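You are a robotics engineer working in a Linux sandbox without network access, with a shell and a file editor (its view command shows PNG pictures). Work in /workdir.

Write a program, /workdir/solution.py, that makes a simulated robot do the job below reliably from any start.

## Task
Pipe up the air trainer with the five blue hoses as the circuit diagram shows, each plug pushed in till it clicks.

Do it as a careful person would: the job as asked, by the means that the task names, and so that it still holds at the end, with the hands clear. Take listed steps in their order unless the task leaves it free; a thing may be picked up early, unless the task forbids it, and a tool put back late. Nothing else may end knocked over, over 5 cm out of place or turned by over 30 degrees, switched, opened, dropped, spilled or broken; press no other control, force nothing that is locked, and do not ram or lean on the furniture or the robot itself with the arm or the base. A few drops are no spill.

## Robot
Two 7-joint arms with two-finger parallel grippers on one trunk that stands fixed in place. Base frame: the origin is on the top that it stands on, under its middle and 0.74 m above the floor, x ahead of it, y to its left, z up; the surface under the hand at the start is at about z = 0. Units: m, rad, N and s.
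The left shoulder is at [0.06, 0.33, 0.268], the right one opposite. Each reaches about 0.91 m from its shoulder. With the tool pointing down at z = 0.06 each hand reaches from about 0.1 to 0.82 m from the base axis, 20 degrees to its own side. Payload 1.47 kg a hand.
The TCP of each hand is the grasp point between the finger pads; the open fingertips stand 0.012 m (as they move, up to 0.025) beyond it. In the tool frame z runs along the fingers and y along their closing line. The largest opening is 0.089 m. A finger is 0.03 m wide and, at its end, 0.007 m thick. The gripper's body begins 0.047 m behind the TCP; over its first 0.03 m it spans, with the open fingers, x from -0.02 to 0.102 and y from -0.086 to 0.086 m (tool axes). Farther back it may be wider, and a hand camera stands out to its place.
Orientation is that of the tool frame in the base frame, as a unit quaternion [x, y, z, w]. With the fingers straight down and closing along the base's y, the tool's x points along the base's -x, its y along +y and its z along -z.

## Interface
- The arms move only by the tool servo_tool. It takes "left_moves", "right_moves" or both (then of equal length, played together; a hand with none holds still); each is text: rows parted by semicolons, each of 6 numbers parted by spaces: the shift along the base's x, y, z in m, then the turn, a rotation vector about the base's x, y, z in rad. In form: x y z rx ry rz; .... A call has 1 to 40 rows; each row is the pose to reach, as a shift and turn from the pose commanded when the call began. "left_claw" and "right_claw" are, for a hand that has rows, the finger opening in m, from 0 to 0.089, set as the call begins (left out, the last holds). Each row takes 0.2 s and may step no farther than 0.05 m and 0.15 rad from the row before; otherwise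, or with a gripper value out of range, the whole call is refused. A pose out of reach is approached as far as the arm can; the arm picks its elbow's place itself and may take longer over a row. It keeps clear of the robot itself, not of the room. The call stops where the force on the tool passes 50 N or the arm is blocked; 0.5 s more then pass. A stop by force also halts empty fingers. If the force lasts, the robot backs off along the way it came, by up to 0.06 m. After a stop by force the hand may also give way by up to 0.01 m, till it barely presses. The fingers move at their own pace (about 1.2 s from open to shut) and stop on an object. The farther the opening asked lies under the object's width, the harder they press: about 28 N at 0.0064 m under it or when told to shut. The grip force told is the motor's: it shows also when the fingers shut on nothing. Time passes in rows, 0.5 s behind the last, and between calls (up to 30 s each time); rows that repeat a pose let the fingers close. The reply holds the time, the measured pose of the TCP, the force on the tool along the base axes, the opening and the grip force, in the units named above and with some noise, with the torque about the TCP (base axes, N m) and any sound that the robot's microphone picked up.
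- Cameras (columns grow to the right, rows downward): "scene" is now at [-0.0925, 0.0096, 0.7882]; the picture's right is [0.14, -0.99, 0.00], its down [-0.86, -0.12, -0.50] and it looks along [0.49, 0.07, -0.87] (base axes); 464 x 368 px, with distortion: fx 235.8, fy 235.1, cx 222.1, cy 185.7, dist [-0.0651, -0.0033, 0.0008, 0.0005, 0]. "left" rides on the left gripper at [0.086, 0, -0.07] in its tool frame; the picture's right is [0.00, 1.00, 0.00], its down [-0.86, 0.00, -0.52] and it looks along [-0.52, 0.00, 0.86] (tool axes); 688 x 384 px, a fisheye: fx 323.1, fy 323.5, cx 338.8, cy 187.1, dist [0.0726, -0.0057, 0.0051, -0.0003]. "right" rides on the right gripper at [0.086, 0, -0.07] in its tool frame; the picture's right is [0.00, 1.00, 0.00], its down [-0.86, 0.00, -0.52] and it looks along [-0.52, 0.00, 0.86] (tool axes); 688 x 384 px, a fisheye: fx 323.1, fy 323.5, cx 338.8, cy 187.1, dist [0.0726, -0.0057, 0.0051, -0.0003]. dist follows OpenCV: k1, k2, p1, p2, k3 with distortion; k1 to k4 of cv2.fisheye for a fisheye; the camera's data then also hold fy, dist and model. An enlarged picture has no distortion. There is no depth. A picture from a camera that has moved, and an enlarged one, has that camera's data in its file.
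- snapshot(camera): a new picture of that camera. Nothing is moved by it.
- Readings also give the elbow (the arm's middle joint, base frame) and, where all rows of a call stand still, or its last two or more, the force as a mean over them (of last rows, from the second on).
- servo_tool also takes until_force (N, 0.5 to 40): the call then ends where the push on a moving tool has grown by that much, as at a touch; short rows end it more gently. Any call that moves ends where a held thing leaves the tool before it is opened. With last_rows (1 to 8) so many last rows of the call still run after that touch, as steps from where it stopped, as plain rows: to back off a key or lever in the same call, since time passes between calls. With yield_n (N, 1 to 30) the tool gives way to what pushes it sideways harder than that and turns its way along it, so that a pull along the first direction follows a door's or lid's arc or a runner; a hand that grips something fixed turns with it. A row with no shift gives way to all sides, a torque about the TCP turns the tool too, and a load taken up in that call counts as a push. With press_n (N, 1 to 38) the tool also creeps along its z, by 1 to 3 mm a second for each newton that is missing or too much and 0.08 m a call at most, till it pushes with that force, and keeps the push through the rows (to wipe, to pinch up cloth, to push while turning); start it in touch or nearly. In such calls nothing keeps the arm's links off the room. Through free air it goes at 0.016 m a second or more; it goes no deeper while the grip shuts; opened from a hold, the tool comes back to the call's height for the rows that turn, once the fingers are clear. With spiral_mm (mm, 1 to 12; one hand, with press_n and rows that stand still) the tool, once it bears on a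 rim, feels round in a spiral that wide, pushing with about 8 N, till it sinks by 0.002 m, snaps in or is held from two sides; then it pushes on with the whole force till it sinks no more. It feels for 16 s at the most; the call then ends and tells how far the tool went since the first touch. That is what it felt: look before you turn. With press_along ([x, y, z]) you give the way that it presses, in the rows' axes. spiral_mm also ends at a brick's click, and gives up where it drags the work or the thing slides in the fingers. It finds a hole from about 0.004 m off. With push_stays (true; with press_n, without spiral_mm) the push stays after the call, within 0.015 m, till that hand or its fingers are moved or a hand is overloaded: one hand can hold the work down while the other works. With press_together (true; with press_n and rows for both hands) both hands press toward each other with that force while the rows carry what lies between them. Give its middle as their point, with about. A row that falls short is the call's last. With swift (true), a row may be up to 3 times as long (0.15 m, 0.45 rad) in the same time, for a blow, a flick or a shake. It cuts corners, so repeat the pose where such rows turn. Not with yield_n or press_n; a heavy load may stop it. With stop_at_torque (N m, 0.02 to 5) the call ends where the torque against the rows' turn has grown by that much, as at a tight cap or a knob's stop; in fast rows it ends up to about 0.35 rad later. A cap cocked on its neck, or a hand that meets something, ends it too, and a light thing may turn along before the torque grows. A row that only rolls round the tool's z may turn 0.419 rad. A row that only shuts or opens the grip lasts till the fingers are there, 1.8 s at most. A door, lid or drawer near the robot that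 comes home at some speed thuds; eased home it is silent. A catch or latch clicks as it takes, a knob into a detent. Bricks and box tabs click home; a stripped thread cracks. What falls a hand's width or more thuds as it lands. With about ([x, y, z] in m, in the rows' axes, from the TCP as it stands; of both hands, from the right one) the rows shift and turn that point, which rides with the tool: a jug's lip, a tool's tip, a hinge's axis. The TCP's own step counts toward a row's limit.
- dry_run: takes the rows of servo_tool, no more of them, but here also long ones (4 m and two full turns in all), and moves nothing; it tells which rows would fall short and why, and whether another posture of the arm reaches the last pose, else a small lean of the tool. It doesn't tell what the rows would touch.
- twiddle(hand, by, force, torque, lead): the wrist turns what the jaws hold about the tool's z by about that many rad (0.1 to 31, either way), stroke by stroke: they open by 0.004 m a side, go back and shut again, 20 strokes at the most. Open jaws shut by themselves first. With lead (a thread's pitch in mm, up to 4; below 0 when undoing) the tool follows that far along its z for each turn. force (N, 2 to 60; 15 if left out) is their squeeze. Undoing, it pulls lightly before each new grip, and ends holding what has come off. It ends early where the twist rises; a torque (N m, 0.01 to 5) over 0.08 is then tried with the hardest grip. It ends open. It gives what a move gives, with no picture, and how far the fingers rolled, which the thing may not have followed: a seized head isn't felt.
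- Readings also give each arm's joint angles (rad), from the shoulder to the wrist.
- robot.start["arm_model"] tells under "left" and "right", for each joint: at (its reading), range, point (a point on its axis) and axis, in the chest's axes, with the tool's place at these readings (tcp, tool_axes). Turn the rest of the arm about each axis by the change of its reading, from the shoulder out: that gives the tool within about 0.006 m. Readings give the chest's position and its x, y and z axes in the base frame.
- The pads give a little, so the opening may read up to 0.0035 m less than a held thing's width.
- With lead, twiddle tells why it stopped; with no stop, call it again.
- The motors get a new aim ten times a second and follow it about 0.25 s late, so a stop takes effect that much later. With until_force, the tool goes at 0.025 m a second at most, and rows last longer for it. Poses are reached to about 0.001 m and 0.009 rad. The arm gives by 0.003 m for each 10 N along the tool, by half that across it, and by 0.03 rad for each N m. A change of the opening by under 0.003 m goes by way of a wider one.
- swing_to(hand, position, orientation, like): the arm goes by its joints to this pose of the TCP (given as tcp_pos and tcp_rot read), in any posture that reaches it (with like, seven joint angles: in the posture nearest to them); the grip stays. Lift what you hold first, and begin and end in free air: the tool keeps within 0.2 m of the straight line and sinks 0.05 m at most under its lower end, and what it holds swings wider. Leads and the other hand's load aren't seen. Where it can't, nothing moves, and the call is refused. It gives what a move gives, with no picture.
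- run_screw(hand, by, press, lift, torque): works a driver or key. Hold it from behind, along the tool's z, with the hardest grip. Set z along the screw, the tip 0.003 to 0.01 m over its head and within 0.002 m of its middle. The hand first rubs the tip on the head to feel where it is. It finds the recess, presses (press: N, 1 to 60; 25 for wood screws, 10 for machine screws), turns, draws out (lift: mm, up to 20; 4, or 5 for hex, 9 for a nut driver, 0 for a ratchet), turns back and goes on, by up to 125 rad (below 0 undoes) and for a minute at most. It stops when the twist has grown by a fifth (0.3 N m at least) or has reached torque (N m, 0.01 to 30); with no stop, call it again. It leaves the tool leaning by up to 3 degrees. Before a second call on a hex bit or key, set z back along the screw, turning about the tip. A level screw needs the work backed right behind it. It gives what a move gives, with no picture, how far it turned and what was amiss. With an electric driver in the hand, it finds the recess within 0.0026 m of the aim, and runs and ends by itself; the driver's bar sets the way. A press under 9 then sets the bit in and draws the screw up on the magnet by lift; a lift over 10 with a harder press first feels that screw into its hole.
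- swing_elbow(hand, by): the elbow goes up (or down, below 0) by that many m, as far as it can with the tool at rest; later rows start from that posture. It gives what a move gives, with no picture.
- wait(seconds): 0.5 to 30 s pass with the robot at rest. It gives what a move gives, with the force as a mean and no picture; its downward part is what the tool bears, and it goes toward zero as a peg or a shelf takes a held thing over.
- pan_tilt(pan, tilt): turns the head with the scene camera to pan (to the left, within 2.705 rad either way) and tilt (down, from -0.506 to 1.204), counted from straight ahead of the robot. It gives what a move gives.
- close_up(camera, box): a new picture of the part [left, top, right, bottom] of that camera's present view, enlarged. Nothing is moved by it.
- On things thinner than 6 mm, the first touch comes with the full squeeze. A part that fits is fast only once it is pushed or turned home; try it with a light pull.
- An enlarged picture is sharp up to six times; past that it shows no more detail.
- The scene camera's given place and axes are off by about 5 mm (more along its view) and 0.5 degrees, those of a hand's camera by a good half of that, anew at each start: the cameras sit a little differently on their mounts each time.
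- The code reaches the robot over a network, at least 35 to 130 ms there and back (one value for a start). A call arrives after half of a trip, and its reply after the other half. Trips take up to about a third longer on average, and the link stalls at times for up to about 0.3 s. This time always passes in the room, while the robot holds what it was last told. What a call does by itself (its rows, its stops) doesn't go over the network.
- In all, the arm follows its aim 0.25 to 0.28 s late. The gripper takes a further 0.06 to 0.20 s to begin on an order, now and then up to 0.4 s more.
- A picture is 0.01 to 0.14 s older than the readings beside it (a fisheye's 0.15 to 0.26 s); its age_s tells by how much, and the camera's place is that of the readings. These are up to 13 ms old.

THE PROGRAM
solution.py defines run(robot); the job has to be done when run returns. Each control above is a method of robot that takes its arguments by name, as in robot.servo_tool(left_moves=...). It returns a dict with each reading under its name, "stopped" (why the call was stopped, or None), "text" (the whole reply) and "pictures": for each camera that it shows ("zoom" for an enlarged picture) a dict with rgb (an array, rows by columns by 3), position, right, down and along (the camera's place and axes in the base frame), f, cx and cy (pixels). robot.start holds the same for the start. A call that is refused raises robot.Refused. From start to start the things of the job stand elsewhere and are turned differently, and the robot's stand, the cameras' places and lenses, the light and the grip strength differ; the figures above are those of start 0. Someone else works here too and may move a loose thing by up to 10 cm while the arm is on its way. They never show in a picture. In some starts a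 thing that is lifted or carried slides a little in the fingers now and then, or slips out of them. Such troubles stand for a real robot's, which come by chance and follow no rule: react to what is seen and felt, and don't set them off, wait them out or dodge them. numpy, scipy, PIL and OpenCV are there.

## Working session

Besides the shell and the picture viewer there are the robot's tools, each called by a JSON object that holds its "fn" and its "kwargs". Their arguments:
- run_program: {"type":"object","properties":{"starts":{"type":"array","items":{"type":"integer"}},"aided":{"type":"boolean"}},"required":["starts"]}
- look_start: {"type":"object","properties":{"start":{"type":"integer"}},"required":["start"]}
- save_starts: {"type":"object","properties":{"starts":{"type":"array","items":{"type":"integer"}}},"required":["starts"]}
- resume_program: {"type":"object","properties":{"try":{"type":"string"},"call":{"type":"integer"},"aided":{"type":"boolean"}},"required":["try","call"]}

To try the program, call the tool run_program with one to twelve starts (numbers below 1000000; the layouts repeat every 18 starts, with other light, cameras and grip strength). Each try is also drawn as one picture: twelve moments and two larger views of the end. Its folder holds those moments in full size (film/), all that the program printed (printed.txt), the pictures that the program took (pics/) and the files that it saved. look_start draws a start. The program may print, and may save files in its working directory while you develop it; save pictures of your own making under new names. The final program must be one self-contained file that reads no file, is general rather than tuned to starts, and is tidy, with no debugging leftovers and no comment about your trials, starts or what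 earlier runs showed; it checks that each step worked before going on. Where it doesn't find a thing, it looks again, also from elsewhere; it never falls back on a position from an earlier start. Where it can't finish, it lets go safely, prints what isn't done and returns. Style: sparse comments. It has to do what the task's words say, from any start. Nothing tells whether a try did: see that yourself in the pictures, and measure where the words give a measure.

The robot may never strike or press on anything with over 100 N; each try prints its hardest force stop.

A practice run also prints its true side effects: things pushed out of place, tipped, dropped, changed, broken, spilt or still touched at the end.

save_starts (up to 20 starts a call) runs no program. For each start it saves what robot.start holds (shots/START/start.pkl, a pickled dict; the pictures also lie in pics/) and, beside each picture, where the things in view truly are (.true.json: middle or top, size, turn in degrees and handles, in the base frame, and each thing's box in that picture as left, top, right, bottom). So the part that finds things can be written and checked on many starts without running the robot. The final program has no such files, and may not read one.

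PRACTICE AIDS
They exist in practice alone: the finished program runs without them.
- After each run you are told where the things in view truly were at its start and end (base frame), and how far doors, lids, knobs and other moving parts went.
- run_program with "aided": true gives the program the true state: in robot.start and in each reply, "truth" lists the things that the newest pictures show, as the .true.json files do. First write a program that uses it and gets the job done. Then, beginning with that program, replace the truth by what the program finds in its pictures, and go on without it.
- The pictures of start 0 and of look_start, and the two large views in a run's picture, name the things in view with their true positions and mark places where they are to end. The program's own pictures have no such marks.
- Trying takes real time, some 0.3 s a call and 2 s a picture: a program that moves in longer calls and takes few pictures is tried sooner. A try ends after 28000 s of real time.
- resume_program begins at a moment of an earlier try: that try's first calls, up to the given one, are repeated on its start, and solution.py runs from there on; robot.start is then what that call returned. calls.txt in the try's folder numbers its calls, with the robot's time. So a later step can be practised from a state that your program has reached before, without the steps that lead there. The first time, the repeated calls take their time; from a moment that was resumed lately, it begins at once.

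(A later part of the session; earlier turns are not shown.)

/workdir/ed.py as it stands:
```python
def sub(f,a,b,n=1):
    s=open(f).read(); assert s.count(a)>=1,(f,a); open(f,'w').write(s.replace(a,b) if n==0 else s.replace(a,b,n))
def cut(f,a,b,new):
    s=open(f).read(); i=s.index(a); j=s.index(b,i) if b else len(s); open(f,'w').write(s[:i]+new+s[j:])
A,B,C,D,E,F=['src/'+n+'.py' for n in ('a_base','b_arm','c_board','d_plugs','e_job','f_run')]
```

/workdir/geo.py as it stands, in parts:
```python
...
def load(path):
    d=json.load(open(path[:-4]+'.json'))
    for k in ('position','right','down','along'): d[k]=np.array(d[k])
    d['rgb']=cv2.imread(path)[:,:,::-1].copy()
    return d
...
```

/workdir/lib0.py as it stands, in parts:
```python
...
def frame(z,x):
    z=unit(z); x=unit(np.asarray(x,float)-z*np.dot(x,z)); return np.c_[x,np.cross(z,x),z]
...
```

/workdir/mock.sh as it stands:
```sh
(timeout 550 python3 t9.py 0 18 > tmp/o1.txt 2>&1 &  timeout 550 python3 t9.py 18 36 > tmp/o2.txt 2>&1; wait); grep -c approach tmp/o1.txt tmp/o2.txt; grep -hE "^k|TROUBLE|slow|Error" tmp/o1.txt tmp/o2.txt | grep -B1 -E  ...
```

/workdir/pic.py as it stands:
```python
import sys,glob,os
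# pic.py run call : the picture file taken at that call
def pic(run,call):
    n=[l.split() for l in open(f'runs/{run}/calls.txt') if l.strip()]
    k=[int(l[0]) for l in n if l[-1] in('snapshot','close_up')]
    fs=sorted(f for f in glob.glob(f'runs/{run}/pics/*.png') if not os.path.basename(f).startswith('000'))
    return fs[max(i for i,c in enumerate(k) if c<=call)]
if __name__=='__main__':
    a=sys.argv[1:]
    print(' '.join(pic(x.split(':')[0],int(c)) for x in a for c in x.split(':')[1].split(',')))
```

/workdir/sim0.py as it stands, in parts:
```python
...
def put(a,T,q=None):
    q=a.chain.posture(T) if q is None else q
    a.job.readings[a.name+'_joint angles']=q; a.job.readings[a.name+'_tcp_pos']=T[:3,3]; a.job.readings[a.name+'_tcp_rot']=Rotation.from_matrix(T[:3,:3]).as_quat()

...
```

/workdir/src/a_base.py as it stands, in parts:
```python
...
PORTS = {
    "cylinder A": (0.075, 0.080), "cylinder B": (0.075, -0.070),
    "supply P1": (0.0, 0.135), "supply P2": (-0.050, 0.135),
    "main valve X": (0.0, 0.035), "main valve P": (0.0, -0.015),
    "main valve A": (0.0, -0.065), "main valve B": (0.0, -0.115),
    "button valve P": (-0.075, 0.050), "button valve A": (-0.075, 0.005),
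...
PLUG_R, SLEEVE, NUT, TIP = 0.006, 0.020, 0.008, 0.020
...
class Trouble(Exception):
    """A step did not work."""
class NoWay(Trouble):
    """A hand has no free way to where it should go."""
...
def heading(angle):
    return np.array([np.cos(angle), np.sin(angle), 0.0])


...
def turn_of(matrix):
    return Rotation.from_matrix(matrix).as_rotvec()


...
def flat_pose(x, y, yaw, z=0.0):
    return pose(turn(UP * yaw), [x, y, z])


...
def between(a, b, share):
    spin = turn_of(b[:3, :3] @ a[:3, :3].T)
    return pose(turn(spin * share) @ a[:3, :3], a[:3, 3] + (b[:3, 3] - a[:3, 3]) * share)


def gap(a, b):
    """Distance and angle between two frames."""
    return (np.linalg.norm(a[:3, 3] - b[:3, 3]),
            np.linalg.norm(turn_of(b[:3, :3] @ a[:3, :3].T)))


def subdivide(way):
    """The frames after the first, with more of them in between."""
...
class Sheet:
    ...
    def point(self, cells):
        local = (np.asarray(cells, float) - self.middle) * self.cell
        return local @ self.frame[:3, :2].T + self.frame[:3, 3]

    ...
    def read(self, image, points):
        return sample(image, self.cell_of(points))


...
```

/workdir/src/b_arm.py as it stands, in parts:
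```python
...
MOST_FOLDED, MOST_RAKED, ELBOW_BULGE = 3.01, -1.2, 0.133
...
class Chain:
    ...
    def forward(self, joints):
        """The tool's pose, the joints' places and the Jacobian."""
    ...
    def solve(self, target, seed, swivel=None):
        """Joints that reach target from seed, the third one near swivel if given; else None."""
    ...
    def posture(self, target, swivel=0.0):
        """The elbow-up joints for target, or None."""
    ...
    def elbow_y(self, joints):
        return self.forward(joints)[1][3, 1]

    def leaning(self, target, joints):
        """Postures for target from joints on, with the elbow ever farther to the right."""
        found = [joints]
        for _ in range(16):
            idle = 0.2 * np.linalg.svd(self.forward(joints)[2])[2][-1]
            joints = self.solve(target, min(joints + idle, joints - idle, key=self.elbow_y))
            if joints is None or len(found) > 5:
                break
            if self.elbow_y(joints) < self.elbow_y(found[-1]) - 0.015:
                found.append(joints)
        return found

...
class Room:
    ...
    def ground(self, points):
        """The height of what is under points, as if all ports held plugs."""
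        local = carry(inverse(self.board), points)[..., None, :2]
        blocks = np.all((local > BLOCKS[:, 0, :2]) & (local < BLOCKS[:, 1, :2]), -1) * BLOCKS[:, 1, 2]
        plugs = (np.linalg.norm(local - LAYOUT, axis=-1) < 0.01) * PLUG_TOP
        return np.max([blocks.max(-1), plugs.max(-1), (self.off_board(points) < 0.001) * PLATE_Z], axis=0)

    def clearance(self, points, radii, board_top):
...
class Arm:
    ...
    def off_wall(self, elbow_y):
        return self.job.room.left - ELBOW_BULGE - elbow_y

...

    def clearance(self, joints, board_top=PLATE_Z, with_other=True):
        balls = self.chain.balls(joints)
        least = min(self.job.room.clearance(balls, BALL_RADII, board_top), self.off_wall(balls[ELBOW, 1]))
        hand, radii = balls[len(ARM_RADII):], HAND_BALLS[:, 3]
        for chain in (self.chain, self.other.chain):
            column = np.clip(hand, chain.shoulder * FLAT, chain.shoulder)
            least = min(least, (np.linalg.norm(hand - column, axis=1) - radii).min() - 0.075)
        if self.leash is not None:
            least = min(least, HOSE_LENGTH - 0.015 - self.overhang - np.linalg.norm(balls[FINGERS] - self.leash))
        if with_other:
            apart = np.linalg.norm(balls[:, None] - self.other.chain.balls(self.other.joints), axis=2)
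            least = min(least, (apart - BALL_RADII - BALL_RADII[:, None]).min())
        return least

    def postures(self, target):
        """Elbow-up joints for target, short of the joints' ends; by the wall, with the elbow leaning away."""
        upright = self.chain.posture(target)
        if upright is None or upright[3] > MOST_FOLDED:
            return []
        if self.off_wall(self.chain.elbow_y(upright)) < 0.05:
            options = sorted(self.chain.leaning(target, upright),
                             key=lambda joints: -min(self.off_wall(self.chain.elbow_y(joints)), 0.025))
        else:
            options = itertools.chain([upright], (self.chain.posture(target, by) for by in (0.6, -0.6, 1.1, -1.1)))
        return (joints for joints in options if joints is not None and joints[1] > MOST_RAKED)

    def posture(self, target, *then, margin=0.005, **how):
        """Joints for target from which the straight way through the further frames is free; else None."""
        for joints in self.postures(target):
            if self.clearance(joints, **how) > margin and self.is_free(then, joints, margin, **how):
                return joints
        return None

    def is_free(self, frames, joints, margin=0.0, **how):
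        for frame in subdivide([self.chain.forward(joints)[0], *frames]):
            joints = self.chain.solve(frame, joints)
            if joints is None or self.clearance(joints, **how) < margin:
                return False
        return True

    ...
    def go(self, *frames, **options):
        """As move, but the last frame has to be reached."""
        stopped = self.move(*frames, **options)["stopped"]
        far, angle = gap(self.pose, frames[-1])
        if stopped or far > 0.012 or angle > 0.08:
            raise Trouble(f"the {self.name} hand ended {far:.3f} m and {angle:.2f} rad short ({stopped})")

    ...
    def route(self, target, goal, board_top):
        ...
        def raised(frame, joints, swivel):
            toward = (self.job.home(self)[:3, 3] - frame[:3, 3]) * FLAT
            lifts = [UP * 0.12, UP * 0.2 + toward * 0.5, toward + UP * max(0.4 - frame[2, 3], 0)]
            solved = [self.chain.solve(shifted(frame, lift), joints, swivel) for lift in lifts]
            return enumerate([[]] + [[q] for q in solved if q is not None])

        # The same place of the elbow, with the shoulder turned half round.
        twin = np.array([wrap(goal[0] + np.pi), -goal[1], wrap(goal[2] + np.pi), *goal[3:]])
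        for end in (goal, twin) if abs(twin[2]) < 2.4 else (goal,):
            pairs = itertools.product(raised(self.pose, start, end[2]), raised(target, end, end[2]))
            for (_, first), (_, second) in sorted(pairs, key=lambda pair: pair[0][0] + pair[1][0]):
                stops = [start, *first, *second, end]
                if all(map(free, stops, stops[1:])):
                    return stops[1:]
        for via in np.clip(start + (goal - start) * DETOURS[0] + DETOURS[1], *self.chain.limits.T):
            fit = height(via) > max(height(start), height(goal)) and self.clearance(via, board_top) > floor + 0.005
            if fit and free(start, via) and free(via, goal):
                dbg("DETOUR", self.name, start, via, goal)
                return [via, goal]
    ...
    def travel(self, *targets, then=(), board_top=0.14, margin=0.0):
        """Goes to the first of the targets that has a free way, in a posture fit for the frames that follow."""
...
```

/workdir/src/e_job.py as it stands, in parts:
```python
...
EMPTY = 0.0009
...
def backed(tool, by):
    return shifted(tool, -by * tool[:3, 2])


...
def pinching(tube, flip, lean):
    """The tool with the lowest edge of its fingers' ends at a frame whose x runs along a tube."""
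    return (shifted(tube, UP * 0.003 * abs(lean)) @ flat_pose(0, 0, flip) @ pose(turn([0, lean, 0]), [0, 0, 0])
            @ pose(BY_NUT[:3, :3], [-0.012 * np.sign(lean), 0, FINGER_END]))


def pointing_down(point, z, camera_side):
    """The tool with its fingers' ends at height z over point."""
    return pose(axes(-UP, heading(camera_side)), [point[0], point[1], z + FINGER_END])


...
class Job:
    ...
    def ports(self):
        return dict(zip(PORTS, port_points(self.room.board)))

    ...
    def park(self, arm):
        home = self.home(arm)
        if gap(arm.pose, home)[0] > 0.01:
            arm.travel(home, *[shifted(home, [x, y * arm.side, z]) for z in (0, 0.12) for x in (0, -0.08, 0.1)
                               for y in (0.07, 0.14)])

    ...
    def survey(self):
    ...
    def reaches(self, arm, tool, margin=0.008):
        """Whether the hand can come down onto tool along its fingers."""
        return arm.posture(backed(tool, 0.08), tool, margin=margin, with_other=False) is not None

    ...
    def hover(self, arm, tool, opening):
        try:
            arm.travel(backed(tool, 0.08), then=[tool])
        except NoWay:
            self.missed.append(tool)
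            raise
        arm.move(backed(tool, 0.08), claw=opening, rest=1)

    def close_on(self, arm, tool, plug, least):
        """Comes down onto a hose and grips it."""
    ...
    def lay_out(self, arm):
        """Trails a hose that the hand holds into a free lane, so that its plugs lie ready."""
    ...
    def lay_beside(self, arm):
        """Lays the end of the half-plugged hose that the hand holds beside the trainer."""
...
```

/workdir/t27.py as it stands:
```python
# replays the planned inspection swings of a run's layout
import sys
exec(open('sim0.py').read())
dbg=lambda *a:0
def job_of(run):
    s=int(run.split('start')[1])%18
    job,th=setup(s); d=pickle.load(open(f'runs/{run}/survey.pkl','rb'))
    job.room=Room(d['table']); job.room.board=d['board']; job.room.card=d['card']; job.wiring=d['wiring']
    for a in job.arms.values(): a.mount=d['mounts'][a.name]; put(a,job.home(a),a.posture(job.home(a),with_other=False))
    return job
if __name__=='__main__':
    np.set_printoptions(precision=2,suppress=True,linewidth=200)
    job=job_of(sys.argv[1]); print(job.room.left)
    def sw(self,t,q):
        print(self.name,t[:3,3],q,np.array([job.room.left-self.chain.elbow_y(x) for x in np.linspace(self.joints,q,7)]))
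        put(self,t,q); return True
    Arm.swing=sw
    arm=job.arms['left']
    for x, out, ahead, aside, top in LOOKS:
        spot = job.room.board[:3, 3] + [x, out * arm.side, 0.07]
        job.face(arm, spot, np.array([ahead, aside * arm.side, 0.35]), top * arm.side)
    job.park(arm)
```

```bash
cd /workdir; python3 t34.py; cat sim0.py t9.py; grep -h -B3 -A3 "forearm" runs/038_start{112,148,166}/log.txt | cut -c1-260
```

```text
112 plan [-1.31 -0.28  1.2 ] 0.258 fine [-1.95 -0.14  1.86] 0.296 real [-1.33  0.1   1.18] 0.366 implied start [-1.23 -0.23  1.12] 0.272
     options [(array([-0.68, -0.12,  0.56]), np.float64(0.313), np.float64(0.034)), (array([-1.08, -0.18,  0.97]), np.float64(0.289), np.float64(0.048)), (array([-1.31, -0.28,  1.2 ]), np.float64(0.258), np.float64(0.048)), (array([-1.4 , -0.35,  1.29]), np.float64(0.236), np.float64(0.048)), (array([-1.47, -0.44,  1.35]), np.float64(0.212), np.float64(0.048)), (array([-0.13, -0.1 ,  0.  ]), np.float64(0.333), np.float64(0.014))]
130 plan [-1.56 -0.2   1.46] 0.276 fine [-1.78 -0.19  1.67] 0.282 real [-1.44  0.08  1.33] 0.359 implied start [-1.43 -0.09  1.33] 0.308
     options [(array([-1.36, -0.07,  1.27]), np.float64(0.314), np.float64(0.029)), (array([-1.56, -0.2 ,  1.46]), np.float64(0.276), np.float64(0.042)), (array([-1.61, -0.31,  1.5 ]), np.float64(0.246), np.float64(0.042)), (array([-1.64, -0.43,  1.51]), np.float64(0.215), np.float64(0.042)), (array([-1.66, -0.55,  1.51]), np.float64(0.184), np.float64(0.042)), (array([-0.09, -0.02,  0.  ]), np.float64(0.334), np.float64(0.009))]
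148 plan [-0.35 -0.27  0.27] 0.307 fine [-0.37 -0.01  0.29] 0.333 real [-0.34 -0.01  0.26] 0.333 implied start [-0.32 -0.27  0.24] 0.309
     options [(array([-0.35, -0.27,  0.27]), np.float64(0.307), np.float64(0.036)), (array([-0.6 , -0.3 ,  0.54]), np.float64(0.283), np.float64(0.05)), (array([-0.84, -0.36,  0.79]), np.float64(0.254), np.float64(0.05)), (array([-0.96, -0.4 ,  0.91]), np.float64(0.237), np.float64(0.05)), (array([-1.06, -0.46,  1.01]), np.float64(0.216), np.float64(0.05)), (array([-0.09, -0.26, -0.  ]), np.float64(0.328), np.float64(0.015))]
148 plan [-1.24 -0.27  1.32] 0.252 fine [-1.74 -0.21  1.83] 0.265 real [-1.21  0.16  1.24] 0.372 implied start [-1.17 -0.21  1.25] 0.268
     options [(array([-0.62, -0.09,  0.7 ]), np.float64(0.31), np.float64(0.033)), (array([-1.03, -0.16,  1.11]), np.float64(0.286), np.float64(0.057)), (array([-1.24, -0.27,  1.32]), np.float64(0.252), np.float64(0.091)), (array([-1.31, -0.35,  1.39]), np.float64(0.227), np.float64(0.09)), (array([-1.35, -0.45,  1.43]), np.float64(0.201), np.float64(0.064)), (array([ 0.08, -0.07,  0.  ]), np.float64(0.327), np.float64(0.016))]
148 plan [-1.25 -0.25  1.33] 0.257 fine [-1.75 -0.21  1.84] 0.266 real [-1.11  0.13  1.15] 0.362 implied start [-1.09 -0.16  1.17] 0.285
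     options [(array([-0.63, -0.08,  0.71]), np.float64(0.312), np.float64(0.031)), (array([-1.04, -0.14,  1.11]), np.float64(0.29), np.float64(0.053)), (array([-1.25, -0.25,  1.33]), np.float64(0.257), np.float64(0.086)), (array([-1.32, -0.33,  1.4 ]), np.float64(0.233), np.float64(0.096)), (array([-1.37, -0.43,  1.44]), np.float64(0.206), np.float64(0.07)), (array([ 0.07, -0.06,  0.  ]), np.float64(0.327), np.float64(0.016))]
166 plan [-1.49 -0.13  1.37] 0.298 fine [-1.84 -0.12  1.69] 0.305 real [-1.49  0.09  1.33] 0.364 implied start [-1.45 -0.1   1.32] 0.306
     options [(array([-1.26, -0.06,  1.13]), np.float64(0.321), np.float64(0.03)), (array([-1.49, -0.13,  1.37]), np.float64(0.298), np.float64(0.031)), (array([-1.55, -0.19,  1.43]), np.float64(0.28), np.float64(0.031)), (array([-1.58, -0.26,  1.48]), np.float64(0.259), np.float64(0.031)), (array([-1.6 , -0.33,  1.51]), np.float64(0.238), np.float64(0.031)), (array([-0.13, -0.02,  0.  ]), np.float64(0.336), np.float64(0.015))]
148 plan [-1.27 -0.23  1.34] 0.264 fine [-2.01 -0.33  2.13] 0.24 real [-2.02 -0.32  2.14] 0.242 implied start [-1.24 -0.2   1.3 ] 0.272
     options [(array([-0.78, -0.08,  0.84]), np.float64(0.31), np.float64(0.033)), (array([-1.18, -0.16,  1.24]), np.float64(0.282), np.float64(0.061)), (array([-1.27, -0.23,  1.34]), np.float64(0.264), np.float64(0.074)), (array([-1.34, -0.31,  1.41]), np.float64(0.24), np.float64(0.074)), (array([-1.39, -0.4 ,  1.45]), np.float64(0.213), np.float64(0.074)), (array([ 0.06, -0.05,  0.  ]), np.float64(0.328), np.float64(0.015))]
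166 plan [-1.51 -0.27  1.32] 0.262 fine [-2.23 -0.32  2.09] 0.265 real [-2.26 -0.3   2.12] 0.271 implied start [-1.46 -0.22  1.26] 0.276
     options [(array([-0.9 , -0.09,  0.7 ]), np.float64(0.319), np.float64(0.018)), (array([-1.3 , -0.15,  1.11]), np.float64(0.296), np.float64(0.018)), (array([-1.51, -0.27,  1.32]), np.float64(0.262), np.float64(0.018)), (array([-1.58, -0.35,  1.39]), np.float64(0.238), np.float64(0.018)), (array([-1.63, -0.45,  1.43]), np.float64(0.212), np.float64(0.018)), (array([-0.2 , -0.07,  0.  ]), np.float64(0.336), np.float64(0.015))]
import pickle,time,json,glob
for f in sorted(glob.glob('src/[a-e]_*.py')): exec(open(f).read())
class R: pass
def truth(s):
    T={}
    out=[]
    for c in ('scene','left','right'):
        for t in json.load(open(f'shots/{s}/pics/000_{c}.true.json'))['things']:
            if not any(o['name']==t['name'] and o['centre']==t['centre'] for o in out): out.append(t)
    return out
def setup(s):
    r=R(); r.start=pickle.load(open(f'shots/{s}/start.pkl','rb'))
    job=Job(r); m=job.room=Room(find_table(View(r.start['pictures']['scene']))); job.readings=dict(r.start)
    th=truth(s)
    b=[t for t in th if t['name']=='air trainer']
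    c=[t for t in th if t['name']=='circuit diagram']
    mid=(m.left+m.right)/2
    m.board=flat_pose(*b[0]['centre'][:2],wrap(np.radians(b[0]['yaw']+90))) if b else find_board(View(r.start['pictures']['scene']),(0.3,mid),least=4)
    m.card=flat_pose(c[0]['centre'][0]-0.0945,c[0]['centre'][1],0) if c else flat_pose(m.far-0.23,mid,0)
    for a in job.arms.values(): put(a,job.home(a))
    return job,th
def put(a,T,q=None):
    q=a.chain.posture(T) if q is None else q
    a.job.readings[a.name+'_joint angles']=q; a.job.readings[a.name+'_tcp_pos']=T[:3,3]; a.job.readings[a.name+'_tcp_rot']=Rotation.from_matrix(T[:3,:3]).as_quat()

from PIL import Image
from pic import pic
import re,os
def load(path):
    path=path[:-4]; d=json.load(open(path+'.json')); d['rgb']=np.asarray(Image.open(path+'.png').convert('RGB')); return d
def hovers(pattern):
    for d in sorted(glob.glob(f'runs/{pattern}')):
        run=os.path.basename(d)
        for l in open(d+'/log.txt'):
            m=re.match(r'#(\d+) pick (\w+) \[(\S+) (\S+)\]',l)
            if m: yield run,int(m[1]),np.array([float(m[3]),float(m[4])])
# kinematic mock of the whole job over sampled board poses
import sys
exec(open('sim0.py').read())
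STATE={}
V=int(sys.argv[3]) if len(sys.argv)>3 else 0
def dbg(*a):
    if V or a[0] in ('approach','DETOUR'): print('    ',*[np.round(x,3) if isinstance(x,(np.ndarray,float)) else x for x in a if not isinstance(x,list)])
def dbg_landing(*a): STATE['landing']=a[-1]
def dbg_held(*a): pass
dbg_push=dbg_snag=dbg_held
def mv(self,*frames,claw=None,**o):
    if frames:
        q=self.joints
        for f in subdivide([self.pose,*frames]):
            q=self.chain.solve(f,q)
            if q is None:
                import traceback; raise Trouble('unreachable '+' '.join(f'{x.name}:{x.lineno}' for x in traceback.extract_stack()[1:-1])+str(f[:3,3].round(3))+str(self.joints.round(2)))
        put(self,frames[-1],q)
    if claw is not None: self.job.readings[self.name+'_grip_width']=0 if claw==0 and 'let_go' in [sys._getframe(i).f_code.co_name for i in range(4)] else max(claw,0.012)
    return {'stopped':None,'text':'heard: snap'}
Arm.move=mv
Arm.swing=lambda self,t,q: put(self,t,q) or True
Arm.look=lambda self,points=None: None
fit_held=lambda views,plug:(plug,2)
low=[1,'']
def note(self,q):
    import traceback
    v=self.off_wall(self.chain.elbow_y(q))
    if v<low[0]: low[:]=v,' '.join(x.name for x in traceback.extract_stack()[1:-2])
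def mv2(self,*frames,claw=None,**o):
    q=self.joints
    for f in subdivide([self.pose,*frames]):
        q=self.chain.solve(f,q)
        if q is None: break
        note(self,q)
    return mv(self,*frames,claw=claw,**o)
def sw(self,t,q):
    for x in np.linspace(self.joints,q,12): note(self,x)
    put(self,t,q); return True
Arm.move=mv2; Arm.swing=sw
PAIRS=[('supply P2','button valve P'),('main valve X','button valve A'),('supply P1','main valve P'),('cylinder A','main valve A'),('cylinder B','main valve B')]
class L: pass
def lo(plug):
    l=L(); l.plug=plug; l.hemmed=False; l.whole=True; return l
def fetch(self,giver):
    if self.n[giver.name]==0: return False
    self.n[giver.name]-=1; self.stock[giver.name]=2*self.n[giver.name]
    T=pointing_down([0.35,self.room.board[1,3]+giver.side*0.4],0,-giver.side*1.57); put(giver,T,giver.posture(T,margin=0)); giver.grip(0); return True
Job.fetch=fetch; Job.scan=lambda self,arm:None
def fle(self):
    a=self.ports[self.anchor]*FLAT; way=bearing(self.loose_end-a)
    spot=a+heading(way)*0.19; arm=self.arms["left" if spot[1] > self.room.board[1,3] else "right"]
    self.park(arm.other)
    if not self.face(arm, spot, UP * 0.3, way - arm.side * np.pi / 2): print('TROUBLE no face')
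    p=a+heading(way+rng.normal()*0.08)*0.265
    return lo(flat_pose(*p[:2],way+rng.normal()*0.2,PLUG_R))
Job.find_loose_end=fle
def pick(self,arm,loose):
    tool=tool_for(loose.plug,BY_NUT); arm.travel(backed(tool,0.08),then=[tool]); arm.go(tool); arm.held=BY_NUT; arm.grip(0); return True
Job.pick=pick
def pinch(self,*a): raise Trouble('not pickable')
Job.pinch=pinch
for k in range(int(sys.argv[1]),int(sys.argv[2])):
    rng=np.random.default_rng(k); s=k%18
    job,th=setup(s); m=job.room; d=(rng.uniform(0.46,0.52)-m.left)*(k%2 and k>=18); m.left+=d; m.right+=d; m.card[1,3]+=d; low[:]=1,''; mid=(m.left+m.right)/2; m.near=m.far-0.8
    m.board=flat_pose(m.far-0.23-rng.uniform(0.13,0.22),mid+rng.uniform(-0.04,0.04),rng.choice([-1,1])*rng.uniform(0.1,0.35))
    job.n={'left':2,'right':3}
    pts=np.array([[*c[:2],0] for t in th if t['name']=='air hose' and 'corners' in t for c in t['corners']]+[t['centre'] for t in th if t['name']=='hose plug'])+[0,d,0]
    job.strewn={'left':pts[pts[:,1]>mid],'right':pts[pts[:,1]<mid]}
    put(job.arms['left'],job.home(job.arms['left']),job.arms['left'].posture(job.home(job.arms['left'])))
    print('k',k,round(m.left,2),m.board[:2,3].round(3),round(bearing(m.board[:3,0]),2),flush=True)
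    for pair in PAIRS:
        t=time.time()
        try:
            job.connect(pair)
        except Trouble as e:
            print('  TROUBLE',pair,e); job.anchor=None
        for a in job.arms.values(): a.held=a.leash=None; job.park(a)
        if time.time()-t>5: print('  slow',round(time.time()-t))
    if low[0]<-0.003: print('  TROUBLE wall',low)
#453 scan right 0 ()
#459 scan left 137 (([0.2751 0.3452], -164, 69, 0), ([0.2653 0.3782], -164, 69, 0))
#459 pinch Loose left [0.4339 0.3783 0.0248] [0. 0. -1.] 0.1668
#462     servo_tool 892.1 stopped in row 2 (left hand): the arm was blocked (forearm on somethin ()
#462 picked 0. 0.0279 [-1.2901 1.656 27.8] F [0. -0.9 -0.5] [0.01 0.01 -0.03] wall -0.0165 clear -0.0179 Q [-1.33 0.1 1.18 2.59 -0.2 0.52 -2.28]
#462 TROUBLE the left fingers missed the hose at [0.43 0.38]
#468 track 0.9118 [0. 0.] 0.
--
#495 scan right 0 ()
#501 scan left 134 (([0.2733 0.3518], 172, 69, 0), ([0.2923 0.3751], 161, 69, 0))
#501 pinch Loose left [0.4466 0.3036 0.0248] [0. 0. -1.] 0.1866
#504     servo_tool 996.2 stopped in row 2 (left hand): the arm was blocked (forearm on somethin ()
#504 picked 0. 0.0351 [1.1751 2.7107 35.] F [0.5 -0.1 0.] [0.02 -0.04 0.] wall -0.0255 clear -0.0294 Q [-1.21 0.16 1.24 2.54 -0.31 0.57 -2.12]
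#504 TROUBLE the left fingers missed the hose at [0.45 0.3 ]
#510 track 0.8927 [0. 0.] 0.
#513 scan right 0 ()
#519 scan left 140 (([0.2733 0.3516], 171, 69, 0), ([0.2917 0.3749], 161, 69, 0))
#519 pinch Loose left [0.4498 0.3075 0.0248] [0. 0. -1.] 0.1916
#522     servo_tool 1036.9 stopped in row 2 (left hand): the arm was blocked (forearm on somethin ()
#522 picked 0. 0.0379 [1.482 2.3537 37.8] F [0.2 1.1 -1.1] [-0.01 0.02 -0.01] wall -0.0173 clear -0.0195 Q [-1.11 0.13 1.15 2.52 -0.26 0.58 -1.88]
#522 TROUBLE the left fingers missed the hose at [0.45 0.31]
#528 track 0.8923 [0. 0.] 0.
--
#537 scan left 146 (([0.2737 0.3512], 171, 69, 0), ([0.2924 0.3745], 161, 69, 0))
#537 pinch Loose left [0.4501 0.3065 0.0248] [0. 0. -1.] 0.1916
#542 picked 0.0031 0.0013 [-0.38 0.0978 1.2] F [-0.8 0. 0.2] [0.03 0. 0.] wall 0.0991 clear 0.0271 Q [-2.02 -0.32 2.14 2.52 0.56 0.52 0.63]
#544     servo_tool 1083.8 stopped in row 9 (left hand): the arm was blocked (forearm on somethin ()
#544 TROUBLE the left hand ended 0.018 m and 0.02 rad short (stopped in row 9 (left hand): the arm was blocked (forearm on something outside); the commanded pose i
#544 refused swing_to it found no way there; nothing moved
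#549 lane [0.44 0.2723 0.] 330. 0.09
#562 track 0.8929 [0. 0.] 0.
--
#324 scan right 0 ()
#328 scan left 330 (([0.3044 0.4571], -176, 69, 0), ([0.2633 0.3789], -160, 70, 0), ([0.2748 0.3454], -162, 70, 0), ([0.3083 0.4207], -177, 69, 0))
#328 pinch Loose left [0.4808 0.4441 0.0282] [0.1103 0.2742 -0.9553] 0.1863
#331     servo_tool 645. stopped in row 1 (left hand): the arm was blocked (forearm on somethin ()
#331 picked 0. 0.0658 [-6.9132 -16.0568 63.448] F [-0.5 0.6 0.1] [0. 0.01 0.01] wall -0.0141 clear -0.0138 Q [-1.49 0.09 1.33 2.49 -0.7 0.58 -1.54]
#331 TROUBLE the left fingers missed the hose at [0.48 0.44]
#337 track 0.9353 [0. 0.] 0.
--
#580 scan left 151 (([0.266 0.3791], -165, 69, 0), ([0.2748 0.3457], -164, 69, 0))
#580 pinch Loose left [0.4371 0.4082 0.0248] [0. 0. -1.] 0.2015
#585 picked 0.0029 0.0024 [-1.606 0.7758 1.5] F [0.1 -1. -0.5] [0.02 -0.01 -0.02] wall 0.0801 clear 0.0167 Q [-2.26 -0.3 2.12 2.54 0.52 0.51 -1.58]
#590     servo_tool 1187.8 stopped in row 4 (left hand): the arm was blocked (forearm on somethin ()
#590 TROUBLE the left hand ended 0.037 m and 0.01 rad short (stopped in row 4 (left hand): the arm was blocked (forearm on something outside); the commanded pose i
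#596 lane [0.35 0.2722 0.] 30. 0.09
#609 track 0.9172 [0. 0.] 0.
#612 scan right 0 ()
```

```bash
cd /workdir; grep -h "0.34 -0.01 0.26" -B3 -A2 runs/038_start148/log.txt | cut -c1-240; grep -h ELBOW runs/038_*/log.txt | cut -c1-200 | head -20; rm -rf tmp/src_038; cp -r src tmp/src_038; grep -n "off_wall\|spares_wall" src/*.py | cut -c1-170; python3 - <<'E'
import pickle,glob
for f in sorted(glob.glob('runs/03[0-9]_*/survey.pkl')): print(f.split('/')[1], round(pickle.load(open(f,'rb'))['table'][3],3), end='; ')
E
```

```text
#481 pinch Loose left [0.3868 0.3575 0.0248] [0. 0. -1.] 0.1127
#484     servo_tool 951.9 stopped in row 4 (left hand): the force on the tool changed by as much ()
#485     servo_tool 953.4 stopped in row 5 (left hand): the force on the tool changed by as much ()
#486 picked 0.0002 0.0038 [-0.915 0.1482 3.7] F [-0.1 -0.2 0.2] [-0.02 0.01 0.03] wall 0.0102 clear 0.0103 Q [-0.34 -0.01 0.26 2.76 0.01 0.4 -0.06]
#486 TROUBLE the left fingers missed the hose at [0.39 0.36]
#492 track 0.893 [0. 0.] 0.
#263 ELBOW right 0.0265 [1.2202 -0.823 -1.0336 2.1526 -0.683 1.5106 1.9886] [1.15 -0.74 -1.018 2.161 -0.616 1.456 1.929] 1.1099
#52 ELBOW right 0.0799 [-2.9843 -0.8093 0.2368 0.932 0.926 2.9271 1.3523] [-2.44 -0.696 0.478 1.058 0.668 2.635 1.798] 0.8344
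src/b_arm.py:174:    def off_wall(self, elbow_y):
src/b_arm.py:177:    def spares_wall(self, frame, joints):
src/b_arm.py:180:        return after is None or self.off_wall(self.chain.elbow_y(after)) > -0.003
src/b_arm.py:184:        least = min(self.job.room.clearance(balls, BALL_RADII, board_top), self.off_wall(balls[ELBOW, 1]))
src/b_arm.py:201:        if self.off_wall(self.chain.elbow_y(upright)) < 0.05:
src/b_arm.py:203:                             key=lambda joints: -min(self.off_wall(self.chain.elbow_y(joints)), 0.025))
src/b_arm.py:287:                if not self.spares_wall(way[0], joints):
src/b_arm.py:297:            if not leg and not self.spares_wall(way[0], self.joints):
src/b_arm.py:339:            tight = min(self.off_wall(self.chain.elbow_y(q)) for q in pieces) < 0.04
src/e_job.py:332:        dbg("picked", width, short, (arm.pose - tool)[:3, 3] * 1000, "F", arm.reading("ft_force"), arm.reading("torque"), "wall", arm.off_wall(arm.readin
src/e_job.py:389:            raised = next((frame for frame in rises if arm.spares_wall(frame, arm.joints)), rises[-1])
031_start54 0.688; 031_start55 0.588; 031_start56 0.576; 031_start57 0.636; 031_start58 0.492; 031_start59 0.58; 031_start60 0.52; 031_start61 0.58; 031_start62 0.58; 031_start63 0.62; 031_start64 0.652; 031_start65 0.584; 032_start66 0.536; 032_start67 0.636; 032_start68 0.484; 032_start69 0.58; 032_start70 0.628; 032_start71 0.58; 032_start75 0.628; 032_start76 0.472; 032_start77 0.568; 032_start79 0.572; 032_start80 0.568; 032_start82 0.616; 038_start102 0.54; 038_start112 0.48; 038_start118 0.608; 038_start122 0.476; 038_start125 0.6; 038_start130 0.476; 038_start131 0.584; 038_start133 0.584; 038_start134 0.584; 038_start148 0.476; 038_start166 0.484; 038_start94 0.472; 
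```

```bash
cd /workdir; python3 - <<'E'
from ed import *
cut(B,'    def spares_wall(self','    def clearance(self, joints, board_top','''    def may_flip(self, joints, within=0.38):
        """Whether a straight move can throw the elbow over to the wall, the shoulder being near its dead point."""
        return self.off_wall(self.chain.shoulder[1]) < 0.09 and np.hypot(np.sin(joints[1]), np.cos(joints[2])) < within

    def spares_wall(self, frame, joints):
        """Whether the elbow keeps off the wall in a straight move from joints to frame."""
        for step in subdivide([self.chain.forward(joints)[0], frame]):
            joints = self.chain.solve(step, joints)
            if joints is None:
                return True
            if self.may_flip(joints, 0.28):
                return False
        return self.off_wall(self.chain.elbow_y(joints)) > -0.003

''')
sub(B,'''        return (joints for joints in options if joints is not None and joints[1] > MOST_RAKED)
''','''        return (joints for joints in options
                if joints is not None and joints[1] > MOST_RAKED and not self.may_flip(joints))
''')
sub(B,'''            if joints is None or self.clearance(joints, **how) < margin:
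''','''            if joints is None or self.may_flip(joints) or self.clearance(joints, **how) < margin:
''')
sub(B,'''        for _ in range(16):
            idle''','''        for _ in range(20):
            idle''')
sub(B,'if joints is None or len(found) > 5:','if joints is None or len(found) > 7:')
sub(E,'''            arm.travel(backed(tool, 0.08), then=[tool])
        except NoWay:''','''            arm.travel(backed(tool, 0.08), then=[tool])
            if not arm.spares_wall(tool, arm.joints):
                raise NoWay(f"the {arm.name} elbow is by the wall")
        except NoWay:''')
E
python3 t34.py | grep -v options
cat > t35.py <<'E'
# robustness of descents near the wall under a perturbed start and a more damped IK
import sys
__name__='x'
exec(open('t27.py').read())
np.set_printoptions(precision=2,suppress=True,linewidth=200)
if len(sys.argv)>1: Arm.may_flip=lambda *a:False
job=job_of('038_start148'); arm=job.arms['left']; ch=arm.chain
rng=np.random.default_rng(0)
def integrate(a,b,q,damp):
    worst=9
    for x in np.linspace(0,1,30)[1:]:
        T=between(a,b,x)
        for _ in range(3):
            tool,_,J=ch.forward(q)
            e=np.concatenate([T[:3,3]-tool[:3,3],0.3*turn_of(T[:3,:3]@tool[:3,:3].T)])
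            q=q+J.T@np.linalg.solve(J@J.T+damp*np.eye(6),e)
        worst=min(worst,arm.off_wall(ch.elbow_y(q)))
    return q,worst
ok=bad=n=0; t=time.time(); tp=0
for i in range(250):
    p=[rng.uniform(0.22,0.62),rng.uniform(0.15,0.44)]
    tool=pointing_down(p,0,rng.uniform(-np.pi,np.pi)); n+=1
    t0=time.time(); g=arm.posture(backed(tool,0.08),tool,margin=0.003,with_other=False); tp+=time.time()-t0
    if g is None: continue
    ok+=1
    q=g.copy()
    if abs(q[2])>0.7:
      for _ in range(30):
        idle=0.02*np.linalg.svd(ch.forward(q)[2])[2][-1]
        q2=ch.solve(backed(tool,0.08),max(q+idle,q-idle,key=ch.elbow_y))
        if q2 is None or ch.elbow_y(q2)>ch.elbow_y(g)+0.02: break
        q=q2
    w=min(integrate(backed(tool,0.08),tool,q,d)[1] for d in (2e-5,2e-3))
    if w<-0.012: bad+=1; print(np.round(p,2),g,round(w,3))
print(n,ok,bad,tp/n)
E
python3 t35.py old | tail -12; python3 t35.py
```

```text
112 plan [-1.52 -0.54  1.39] 0.185 fine [-1.76 -0.47  1.7 ] 0.204 real [-1.33  0.1   1.18] 0.366 implied start [-1.23 -0.23  1.12] 0.272
130 plan [-1.64 -0.43  1.51] 0.215 fine [-1.74 -0.42  1.62] 0.218 real [-1.44  0.08  1.33] 0.359 implied start [-1.43 -0.09  1.33] 0.308
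148 plan [-0.35 -0.27  0.27] 0.307 fine [-0.37 -0.01  0.29] 0.333 real [-0.34 -0.01  0.26] 0.333 implied start [-0.32 -0.27  0.24] 0.309
148 plan [-1.35 -0.45  1.43] 0.201 fine [-1.62 -0.41  1.73] 0.208 real [-1.21  0.16  1.24] 0.372 implied start [-1.17 -0.21  1.25] 0.268
148 plan [-1.37 -0.43  1.44] 0.206 fine [-1.63 -0.4   1.73] 0.212 real [-1.11  0.13  1.15] 0.362 implied start [-1.09 -0.16  1.17] 0.285
166 plan [-1.61 -0.41  1.53] 0.218 fine [-1.73 -0.4   1.64] 0.223 real [-1.49  0.09  1.33] 0.364 implied start [-1.45 -0.1   1.32] 0.306
148 plan [-1.39 -0.4   1.45] 0.213 fine [-1.87 -0.44  2.  ] 0.206 real [-2.02 -0.32  2.14] 0.242 implied start [-1.24 -0.2   1.3 ] 0.272
166 plan [-1.63 -0.45  1.43] 0.212 fine [-2.07 -0.45  1.95] 0.226 real [-2.26 -0.3   2.12] 0.271 implied start [-1.46 -0.22  1.26] 0.276
[0.44 0.26] [-1.15 -0.25  1.33  2.49  0.36  0.74  0.68] -0.048
[0.46 0.25] [-1.27 -0.15  1.47  2.45  0.22  0.72 -1.2 ] -0.053
[0.46 0.3 ] [-1.38 -0.19  1.46  2.45  0.28  0.73  1.96] -0.068
[0.46 0.36] [-1.44 -0.16  1.37  2.47  0.24  0.72 -2.47] -0.073
[0.46 0.34] [-1.5  -0.15  1.47  2.45  0.23  0.72  0.8 ] -0.08
[0.46 0.38] [-1.59 -0.17  1.47  2.45  0.26  0.73 -2.28] -0.089
[0.41 0.39] [-1.29 -0.41  1.15  2.6   0.53  0.79 -2.62] -0.051
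[0.45 0.38] [-1.47 -0.21  1.35  2.48  0.31  0.73 -1.42] -0.078
[0.44 0.32] [-1.29 -0.29  1.31  2.51  0.41  0.75  1.96] -0.064
[0.41 0.39] [-1.29 -0.42  1.15  2.61  0.54  0.79 -0.44] -0.05
[0.45 0.34] [-1.33 -0.27  1.32  2.5   0.39  0.75 -2.2 ] -0.068
250 154 21 0.018049200057983397
250 154 0 0.01776863956451416
```

```bash
cd /workdir; cat > t36.py <<'E'
# mock of pinch -> lay_beside / lay_out / lift for the left arm by the wall
import sys
__name__='x'
exec(open('t27.py').read())
np.set_printoptions(precision=2,suppress=True,linewidth=200)
mode=sys.argv[1]
if len(sys.argv)>2: Arm.may_flip=lambda *a:False
dbg_push=dbg_snag=dbg_held=dbg_swing=dbg
low=[1,'']
def note(self,q):
    import traceback
    v=self.off_wall(self.chain.elbow_y(q))
    if v<low[0]: low[:]=v,' '.join(x.name for x in traceback.extract_stack()[1:-2])
def mv(self,*frames,claw=None,**o):
    ch=self.chain
    if frames:
        q=self.joints; way=[self.pose,*frames]
        for a,b in zip(way,way[1:]):
            far,ang=gap(a,b)
            for x in np.linspace(0,1,int(max(far/0.006,ang/0.03))+2)[1:]:
                T=between(a,b,x)
                for _ in range(2):
                    tool,_,J=ch.forward(q)
                    e=np.concatenate([T[:3,3]-tool[:3,3],0.3*cv2.Rodrigues(T[:3,:3]@tool[:3,:3].T)[0].ravel()])
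                    q=np.clip(q+J.T@np.linalg.solve(J@J.T+1e-3*np.eye(6),e),*ch.limits.T)
                note(self,q)
        q=ch.solve(frames[-1],q)
        if q is None: raise Trouble('unreachable')
        put(self,frames[-1],q)
    if claw is not None: self.job.readings[self.name+'_grip_width']=0 if claw==0 and 'let_go' in [sys._getframe(i).f_code.co_name for i in range(4)] else max(claw,0.003)
    return {'stopped':None,'text':'heard: snap'}
def sw(self,t,q):
    for x in np.linspace(self.joints,q,12): note(self,x)
    put(self,t,q); return True
Arm.move=mv; Arm.swing=sw
res=collections.Counter()
for k in range(70 if mode=='beside' else 50):
    rng=np.random.default_rng(k)
    job=job_of(['038_start148','038_start122','038_start94'][k%3]); arm=job.arms['left']; low[:]=1,''
    for a in job.arms.values():
        for w in ('ft_force','torque','elbow'): job.readings.setdefault(f'{a.name}_{w}',np.zeros(3))
    if mode=='beside':
        job.anchor=rng.choice(list(PORTS)); a=job.ports[job.anchor]
        p=a+heading(rng.uniform(0.3,2.8))*rng.uniform(0.05,0.24); place=rng.uniform(0.03,0.12)
        z=float(job.room.ground(p[None])[0])+0.002
    else:
        p=[rng.uniform(0.25,0.55),rng.uniform(0.22,0.44)]; z=0; place=rng.uniform(0.1,0.22)
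    yaw=rng.uniform(-np.pi,np.pi); tube=flat_pose(p[0],p[1],yaw,z); tool=pinching(tube,0,0)
    if not job.reaches(arm,tool,0.003): res['unreachable']+=1; continue
    try:
        job.hover(arm,tool,0.016); job.close_on(arm,tool,tube@flat_pose(place+SLEEVE,0,0),EMPTY); arm.go(backed(tool,0.05))
        job.lay_beside(arm) if mode=='beside' else job.lay_out(arm)
        job.park(arm); res['ok']+=1
    except Trouble as e:
        res[str(e)[:40]]+=1; print(k,e,arm.joints)
    if low[0]<-0.01: res['wall']+=1; print(k,'wall',round(low[0],3),low[1])
print(res)
E
(timeout 500 python3 t36.py beside old > tmp/a1.txt 2>&1; timeout 250 python3 t36.py out old > tmp/a3.txt 2>&1) & (timeout 500 python3 t36.py beside > tmp/a2.txt 2>&1; timeout 250 python3 t36.py out > tmp/a4.txt 2>&1); wait; tail -n 14 tmp/a[1-4].txt
```

```text
==> tmp/a1.txt <==
8 there is no room to lay the hose's loose end [ 1.24  0.28 -0.04  1.71  0.01  1.15 -2.76]
10 there is no room to lay the hose's loose end [ 1.    0.48  0.05  1.3  -0.02  1.36  1.13]
14 unreachable [ 0.92  1.13  0.33  0.91 -0.33  1.14 -0.19]
25 wall -0.019 park travel follow <genexpr>
28 there is no room to lay the hose's loose end [ 1.27  0.16 -0.07  1.74  0.01  1.25 -1.63]
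30 unreachable [ 0.97  1.21  0.41  0.77 -0.41  1.22 -0.33]
44 unreachable [ 1.14  0.89 -0.01  1.25  0.01  1.01 -0.06]
65 there is no room to lay the hose's loose end [ 0.92  0.18  0.04  1.74 -0.01  1.22 -2.55]
Counter({'unreachable': 44, 'ok': 22, "there is no room to lay the hose's loose": 4, 'wall': 1})

==> tmp/a2.txt <==
8 there is no room to lay the hose's loose end [ 1.24  0.28 -0.04  1.71  0.01  1.15 -2.76]
10 there is no room to lay the hose's loose end [ 1.    0.48  0.05  1.3  -0.02  1.36  1.13]
14 unreachable [ 0.92  1.13  0.33  0.91 -0.33  1.14 -0.19]
25 wall -0.019 park travel follow <genexpr>
28 there is no room to lay the hose's loose end [ 1.27  0.16 -0.07  1.74  0.01  1.25 -1.63]
30 unreachable [ 0.97  1.21  0.41  0.77 -0.41  1.22 -0.33]
44 unreachable [ 1.14  0.89 -0.01  1.25  0.01  1.01 -0.06]
65 there is no room to lay the hose's loose end [ 0.92  0.18  0.04  1.74 -0.01  1.22 -2.55]
Counter({'unreachable': 44, 'ok': 22, "there is no room to lay the hose's loose": 4, 'wall': 1})

==> tmp/a3.txt <==
9 the left hand has no free way to [0.51 0.28 0.1 ] [-0.14 -0.76  0.08  2.17  0.06  1.73 -1.64]
14 the left hand has no free way to [0.5 0.3 0.1] [-0.12 -0.76  0.08  2.17  0.06  1.73 -1.62]
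17 the left hand has no free way to [0.5  0.26 0.1 ] [-0.12 -0.76  0.08  2.17  0.06  1.73 -1.62]
18 unreachable [-1.21  0.06  1.29  2.06 -0.07  1.07  2.73]
Counter({'ok': 31, 'unreachable': 16, 'the left hand has no free way to [0.51 0': 1, 'the left hand has no free way to [0.5 0.': 1, 'the left hand has no free way to [0.5  0': 1})

==> tmp/a4.txt <==
9 the left hand has no free way to [0.51 0.28 0.1 ] [-0.14 -0.76  0.08  2.17  0.06  1.73 -1.64]
14 the left hand has no free way to [0.5 0.3 0.1] [-0.12 -0.76  0.08  2.17  0.06  1.73 -1.62]
17 the left hand has no free way to [0.5  0.26 0.1 ] [-0.12 -0.76  0.08  2.17  0.06  1.73 -1.62]
Counter({'ok': 31, 'unreachable': 16, 'the left hand has no free way to [0.51 0': 1, 'the left hand has no free way to [0.5 0.': 1, 'the left hand has no free way to [0.5  0': 1})
```

```bash
cd /workdir; cat > t37.py <<'E'
import sys
sys.argv=['x','out']
src=open('t36.py').read().split('res=collections')[0]
exec(src)
for k in (9,14,17):
    rng=np.random.default_rng(k)
    job=job_of(['038_start148','038_start122','038_start94'][k%3]); arm=job.arms['left']
    p=[rng.uniform(0.25,0.55),rng.uniform(0.22,0.44)]; z=0; place=rng.uniform(0.1,0.22)
    yaw=rng.uniform(-np.pi,np.pi); tube=flat_pose(p[0],p[1],yaw,z); tool=pinching(tube,0,0)
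    g=arm.posture(backed(tool,0.08),tool,margin=0)
    print(job.room.left,arm.joints,g,arm.clearance(arm.joints,0.14),arm.clearance(g,0.14))
    print(np.array([[arm.clearance(q,0.14)*100,arm.off_wall(arm.chain.elbow_y(q))*100,arm.chain.forward(q)[0][2,3]] for q in np.linspace(arm.joints,g,12)]).T)
    print([(o[:3],round(arm.clearance(o),3)) for o in arm.postures(backed(tool,0.08))])
E
python3 t37.py
```

```text
0.47600000000000003 [-0.14 -0.76  0.08  2.17  0.06  1.73 -1.64] [ 0.52  0.14 -0.42  2.27  0.08  0.74  1.79] 0.039468083811384946 0.03831094539081703
[[ 3.95  2.59  1.46  0.6   0.02 -0.28 -0.28  0.01  0.58  1.42  2.51  3.83]
 [ 3.95  2.59  1.46  0.6   0.02 -0.28 -0.28  0.01  0.58  1.42  2.51  3.83]
 [ 0.4   0.38  0.36  0.34  0.32  0.29  0.26  0.23  0.2   0.17  0.13  0.1 ]]
[(array([ 0.52,  0.14, -0.42]), np.float64(0.038)), (array([ 0.92,  0.19, -0.83]), np.float64(0.061)), (array([ 1.17,  0.27, -1.08]), np.float64(0.083)), (array([ 1.26,  0.33, -1.19]), np.float64(0.083)), (array([ 1.34,  0.42, -1.27]), np.float64(0.083)), (array([ 1.39,  0.51, -1.34]), np.float64(0.078)), (array([ 1.42,  0.62, -1.4 ]), np.float64(0.056)), (array([ 0.1 ,  0.13, -0.  ]), np.float64(0.022))]
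0.47200000000000003 [-0.12 -0.76  0.08  2.17  0.06  1.73 -1.62] [ 0.63  0.11 -0.56  2.32  0.08  0.73  2.27] 0.0327702252223005 0.03062702064103162
[[ 3.28  1.76  0.52 -0.43 -1.08 -1.4  -1.41 -1.09 -0.47  0.45  1.63  3.06]
 [ 3.28  1.76  0.52 -0.43 -1.08 -1.4  -1.41 -1.09 -0.47  0.45  1.63  3.06]
 [ 0.4   0.38  0.36  0.34  0.31  0.28  0.25  0.22  0.19  0.16  0.13  0.1 ]]
[(array([ 0.63,  0.11, -0.56]), np.float64(0.031)), (array([ 1.04,  0.16, -0.97]), np.float64(0.052)), (array([ 1.27,  0.25, -1.21]), np.float64(0.082)), (array([ 1.35,  0.33, -1.3 ]), np.float64(0.082)), (array([ 1.4 ,  0.42, -1.37]), np.float64(0.082)), (array([ 1.44,  0.53, -1.42]), np.float64(0.071)), (array([ 1.46,  0.64, -1.46]), np.float64(0.05)), (array([0.07, 0.09, 0.  ]), np.float64(0.015))]
0.47200000000000003 [-0.12 -0.76  0.08  2.17  0.06  1.73 -1.62] [ 0.72  0.14 -0.56  2.29  0.11  0.74 -0.74] 0.0327702252223005 0.043833801724069865
[[ 3.28  1.64  0.32 -0.65 -1.27 -1.51 -1.37 -0.87 -0.01  1.17  2.65  4.38]
 [ 3.28  1.64  0.32 -0.65 -1.27 -1.51 -1.37 -0.87 -0.01  1.17  2.65  4.38]
 [ 0.4   0.38  0.36  0.34  0.31  0.29  0.26  0.22  0.19  0.16  0.13  0.1 ]]
[(array([ 0.72,  0.14, -0.56]), np.float64(0.044)), (array([ 0.99,  0.17, -0.83]), np.float64(0.059)), (array([ 1.24,  0.25, -1.09]), np.float64(0.085)), (array([ 1.34,  0.31, -1.19]), np.float64(0.09)), (array([ 1.41,  0.39, -1.28]), np.float64(0.09)), (array([ 1.46,  0.49, -1.35]), np.float64(0.072)), (array([ 1.5 ,  0.59, -1.41]), np.float64(0.049)), (array([ 0.17,  0.12, -0.  ]), np.float64(0.023))]
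```

```bash
cd /workdir; bash mock.sh
```

```text
tmp/o1.txt:89
tmp/o2.txt:90
k 7 0.58 [0.197 0.004] 0.18
  TROUBLE wall [np.float64(-0.0041525796415732286), 'connect first_end insert let_go']
k 8 0.57 [ 0.165 -0.035] 0.32
  TROUBLE ('supply P2', 'button valve P') there is no room for the hose's loose end
  slow 16
--
k 22 0.49 [ 0.312 -0.142] -0.21
  TROUBLE ('cylinder B', 'main valve B') unreachable connect:697 second_end:689 insert:543 let_go:392 mv2:36[ 0.373 -0.226  0.3  ][ 0.95  0.89 -0.    1.12  0.31  1.33  0.93]
--
k 25 0.47 [ 0.278 -0.151] 0.1
  TROUBLE ('cylinder B', 'main valve B') unreachable connect:697 second_end:689 insert:543 let_go:392 mv2:36[ 0.292 -0.265  0.3  ][1.09 0.84 0.   1.22 0.34 1.24 1.05]
1 -0.8/0.28 4 -0.9/0.28 8 -1.0/0.28 12 -1.1/0.28 12 -1.2/0.28 14 -1.3/0.28 9 -1.4/0.28 7 -1.5/0.28 1 -1.6/0.25 3 -1.6/0.28 1 -1.7/0.28 1 0.5/0.28 10 0.6/0.28 9 0.7/0.28 23 0.8/0.28 15 0.9/0.28 9 1.0/0.28 4 1.1/0.28 1 1.2/0.25 5 1.2/0.28 12 1.3/0.28 10 1.4/0.28 1 1.5/0.28 4 1.6/0.28 3 1.7/0.28
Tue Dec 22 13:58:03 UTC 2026
```

```bash
cd /workdir; python3 - <<'E'
from ed import *
sub(B,'''        for end in (goal, twin) if abs(twin[2]) < 2.4 else (goal,):
            pairs = itertools.product(raised(self.pose, start, end[2]), raised(target, end, end[2]))
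''','''        for end, swivel in [(goal, goal[2]), *[(twin, twin[2])] * int(abs(twin[2]) < 2.4), (goal, 0.0)]:
            pairs = itertools.product(raised(self.pose, start, swivel), raised(target, end, swivel))
''')
E
timeout 250 python3 t36.py out; mkdir -p tmp/old; cd tmp/old; rm -rf src; cp -r ../src_038 src; for f in sim0.py t9.py mock.sh pic.py; do cp ../../$f .; done; ln -sfn ../../shots shots; mkdir -p tmp; bash mock.sh
```

```text
Counter({'ok': 34, 'unreachable': 16})
tmp/o1.txt:89
tmp/o2.txt:90
k 7 0.58 [0.197 0.004] 0.18
  TROUBLE wall [np.float64(-0.0041525796415732286), 'connect first_end insert let_go']
k 8 0.57 [ 0.165 -0.035] 0.32
  TROUBLE ('supply P2', 'button valve P') there is no room for the hose's loose end
  slow 13
--
k 22 0.49 [ 0.312 -0.142] -0.21
  TROUBLE ('cylinder B', 'main valve B') unreachable connect:695 second_end:687 insert:541 let_go:390 mv2:36[ 0.373 -0.226  0.3  ][ 0.95  0.89 -0.    1.12  0.31  1.33  0.93]
--
k 25 0.47 [ 0.278 -0.151] 0.1
  TROUBLE ('cylinder B', 'main valve B') unreachable connect:695 second_end:687 insert:541 let_go:390 mv2:36[ 0.292 -0.265  0.3  ][1.09 0.84 0.   1.22 0.34 1.24 1.05]
--
k 35 0.48 [ 0.225 -0.077] -0.12
  TROUBLE wall [np.float64(-0.0042829936087871445), 'connect first_end insert let_go']
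1 -0.8/0.28 4 -0.9/0.28 8 -1.0/0.28 12 -1.1/0.28 12 -1.2/0.28 14 -1.3/0.28 9 -1.4/0.28 7 -1.5/0.28 1 -1.6/0.25 3 -1.6/0.28 1 -1.7/0.28 1 0.5/0.28 10 0.6/0.28 9 0.7/0.28 23 0.8/0.28 15 0.9/0.28 9 1.0/0.28 4 1.1/0.28 1 1.2/0.25 5 1.2/0.28 12 1.3/0.28 11 1.4/0.28 1 1.5/0.28 3 1.6/0.28 3 1.7/0.28
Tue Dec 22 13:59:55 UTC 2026
```

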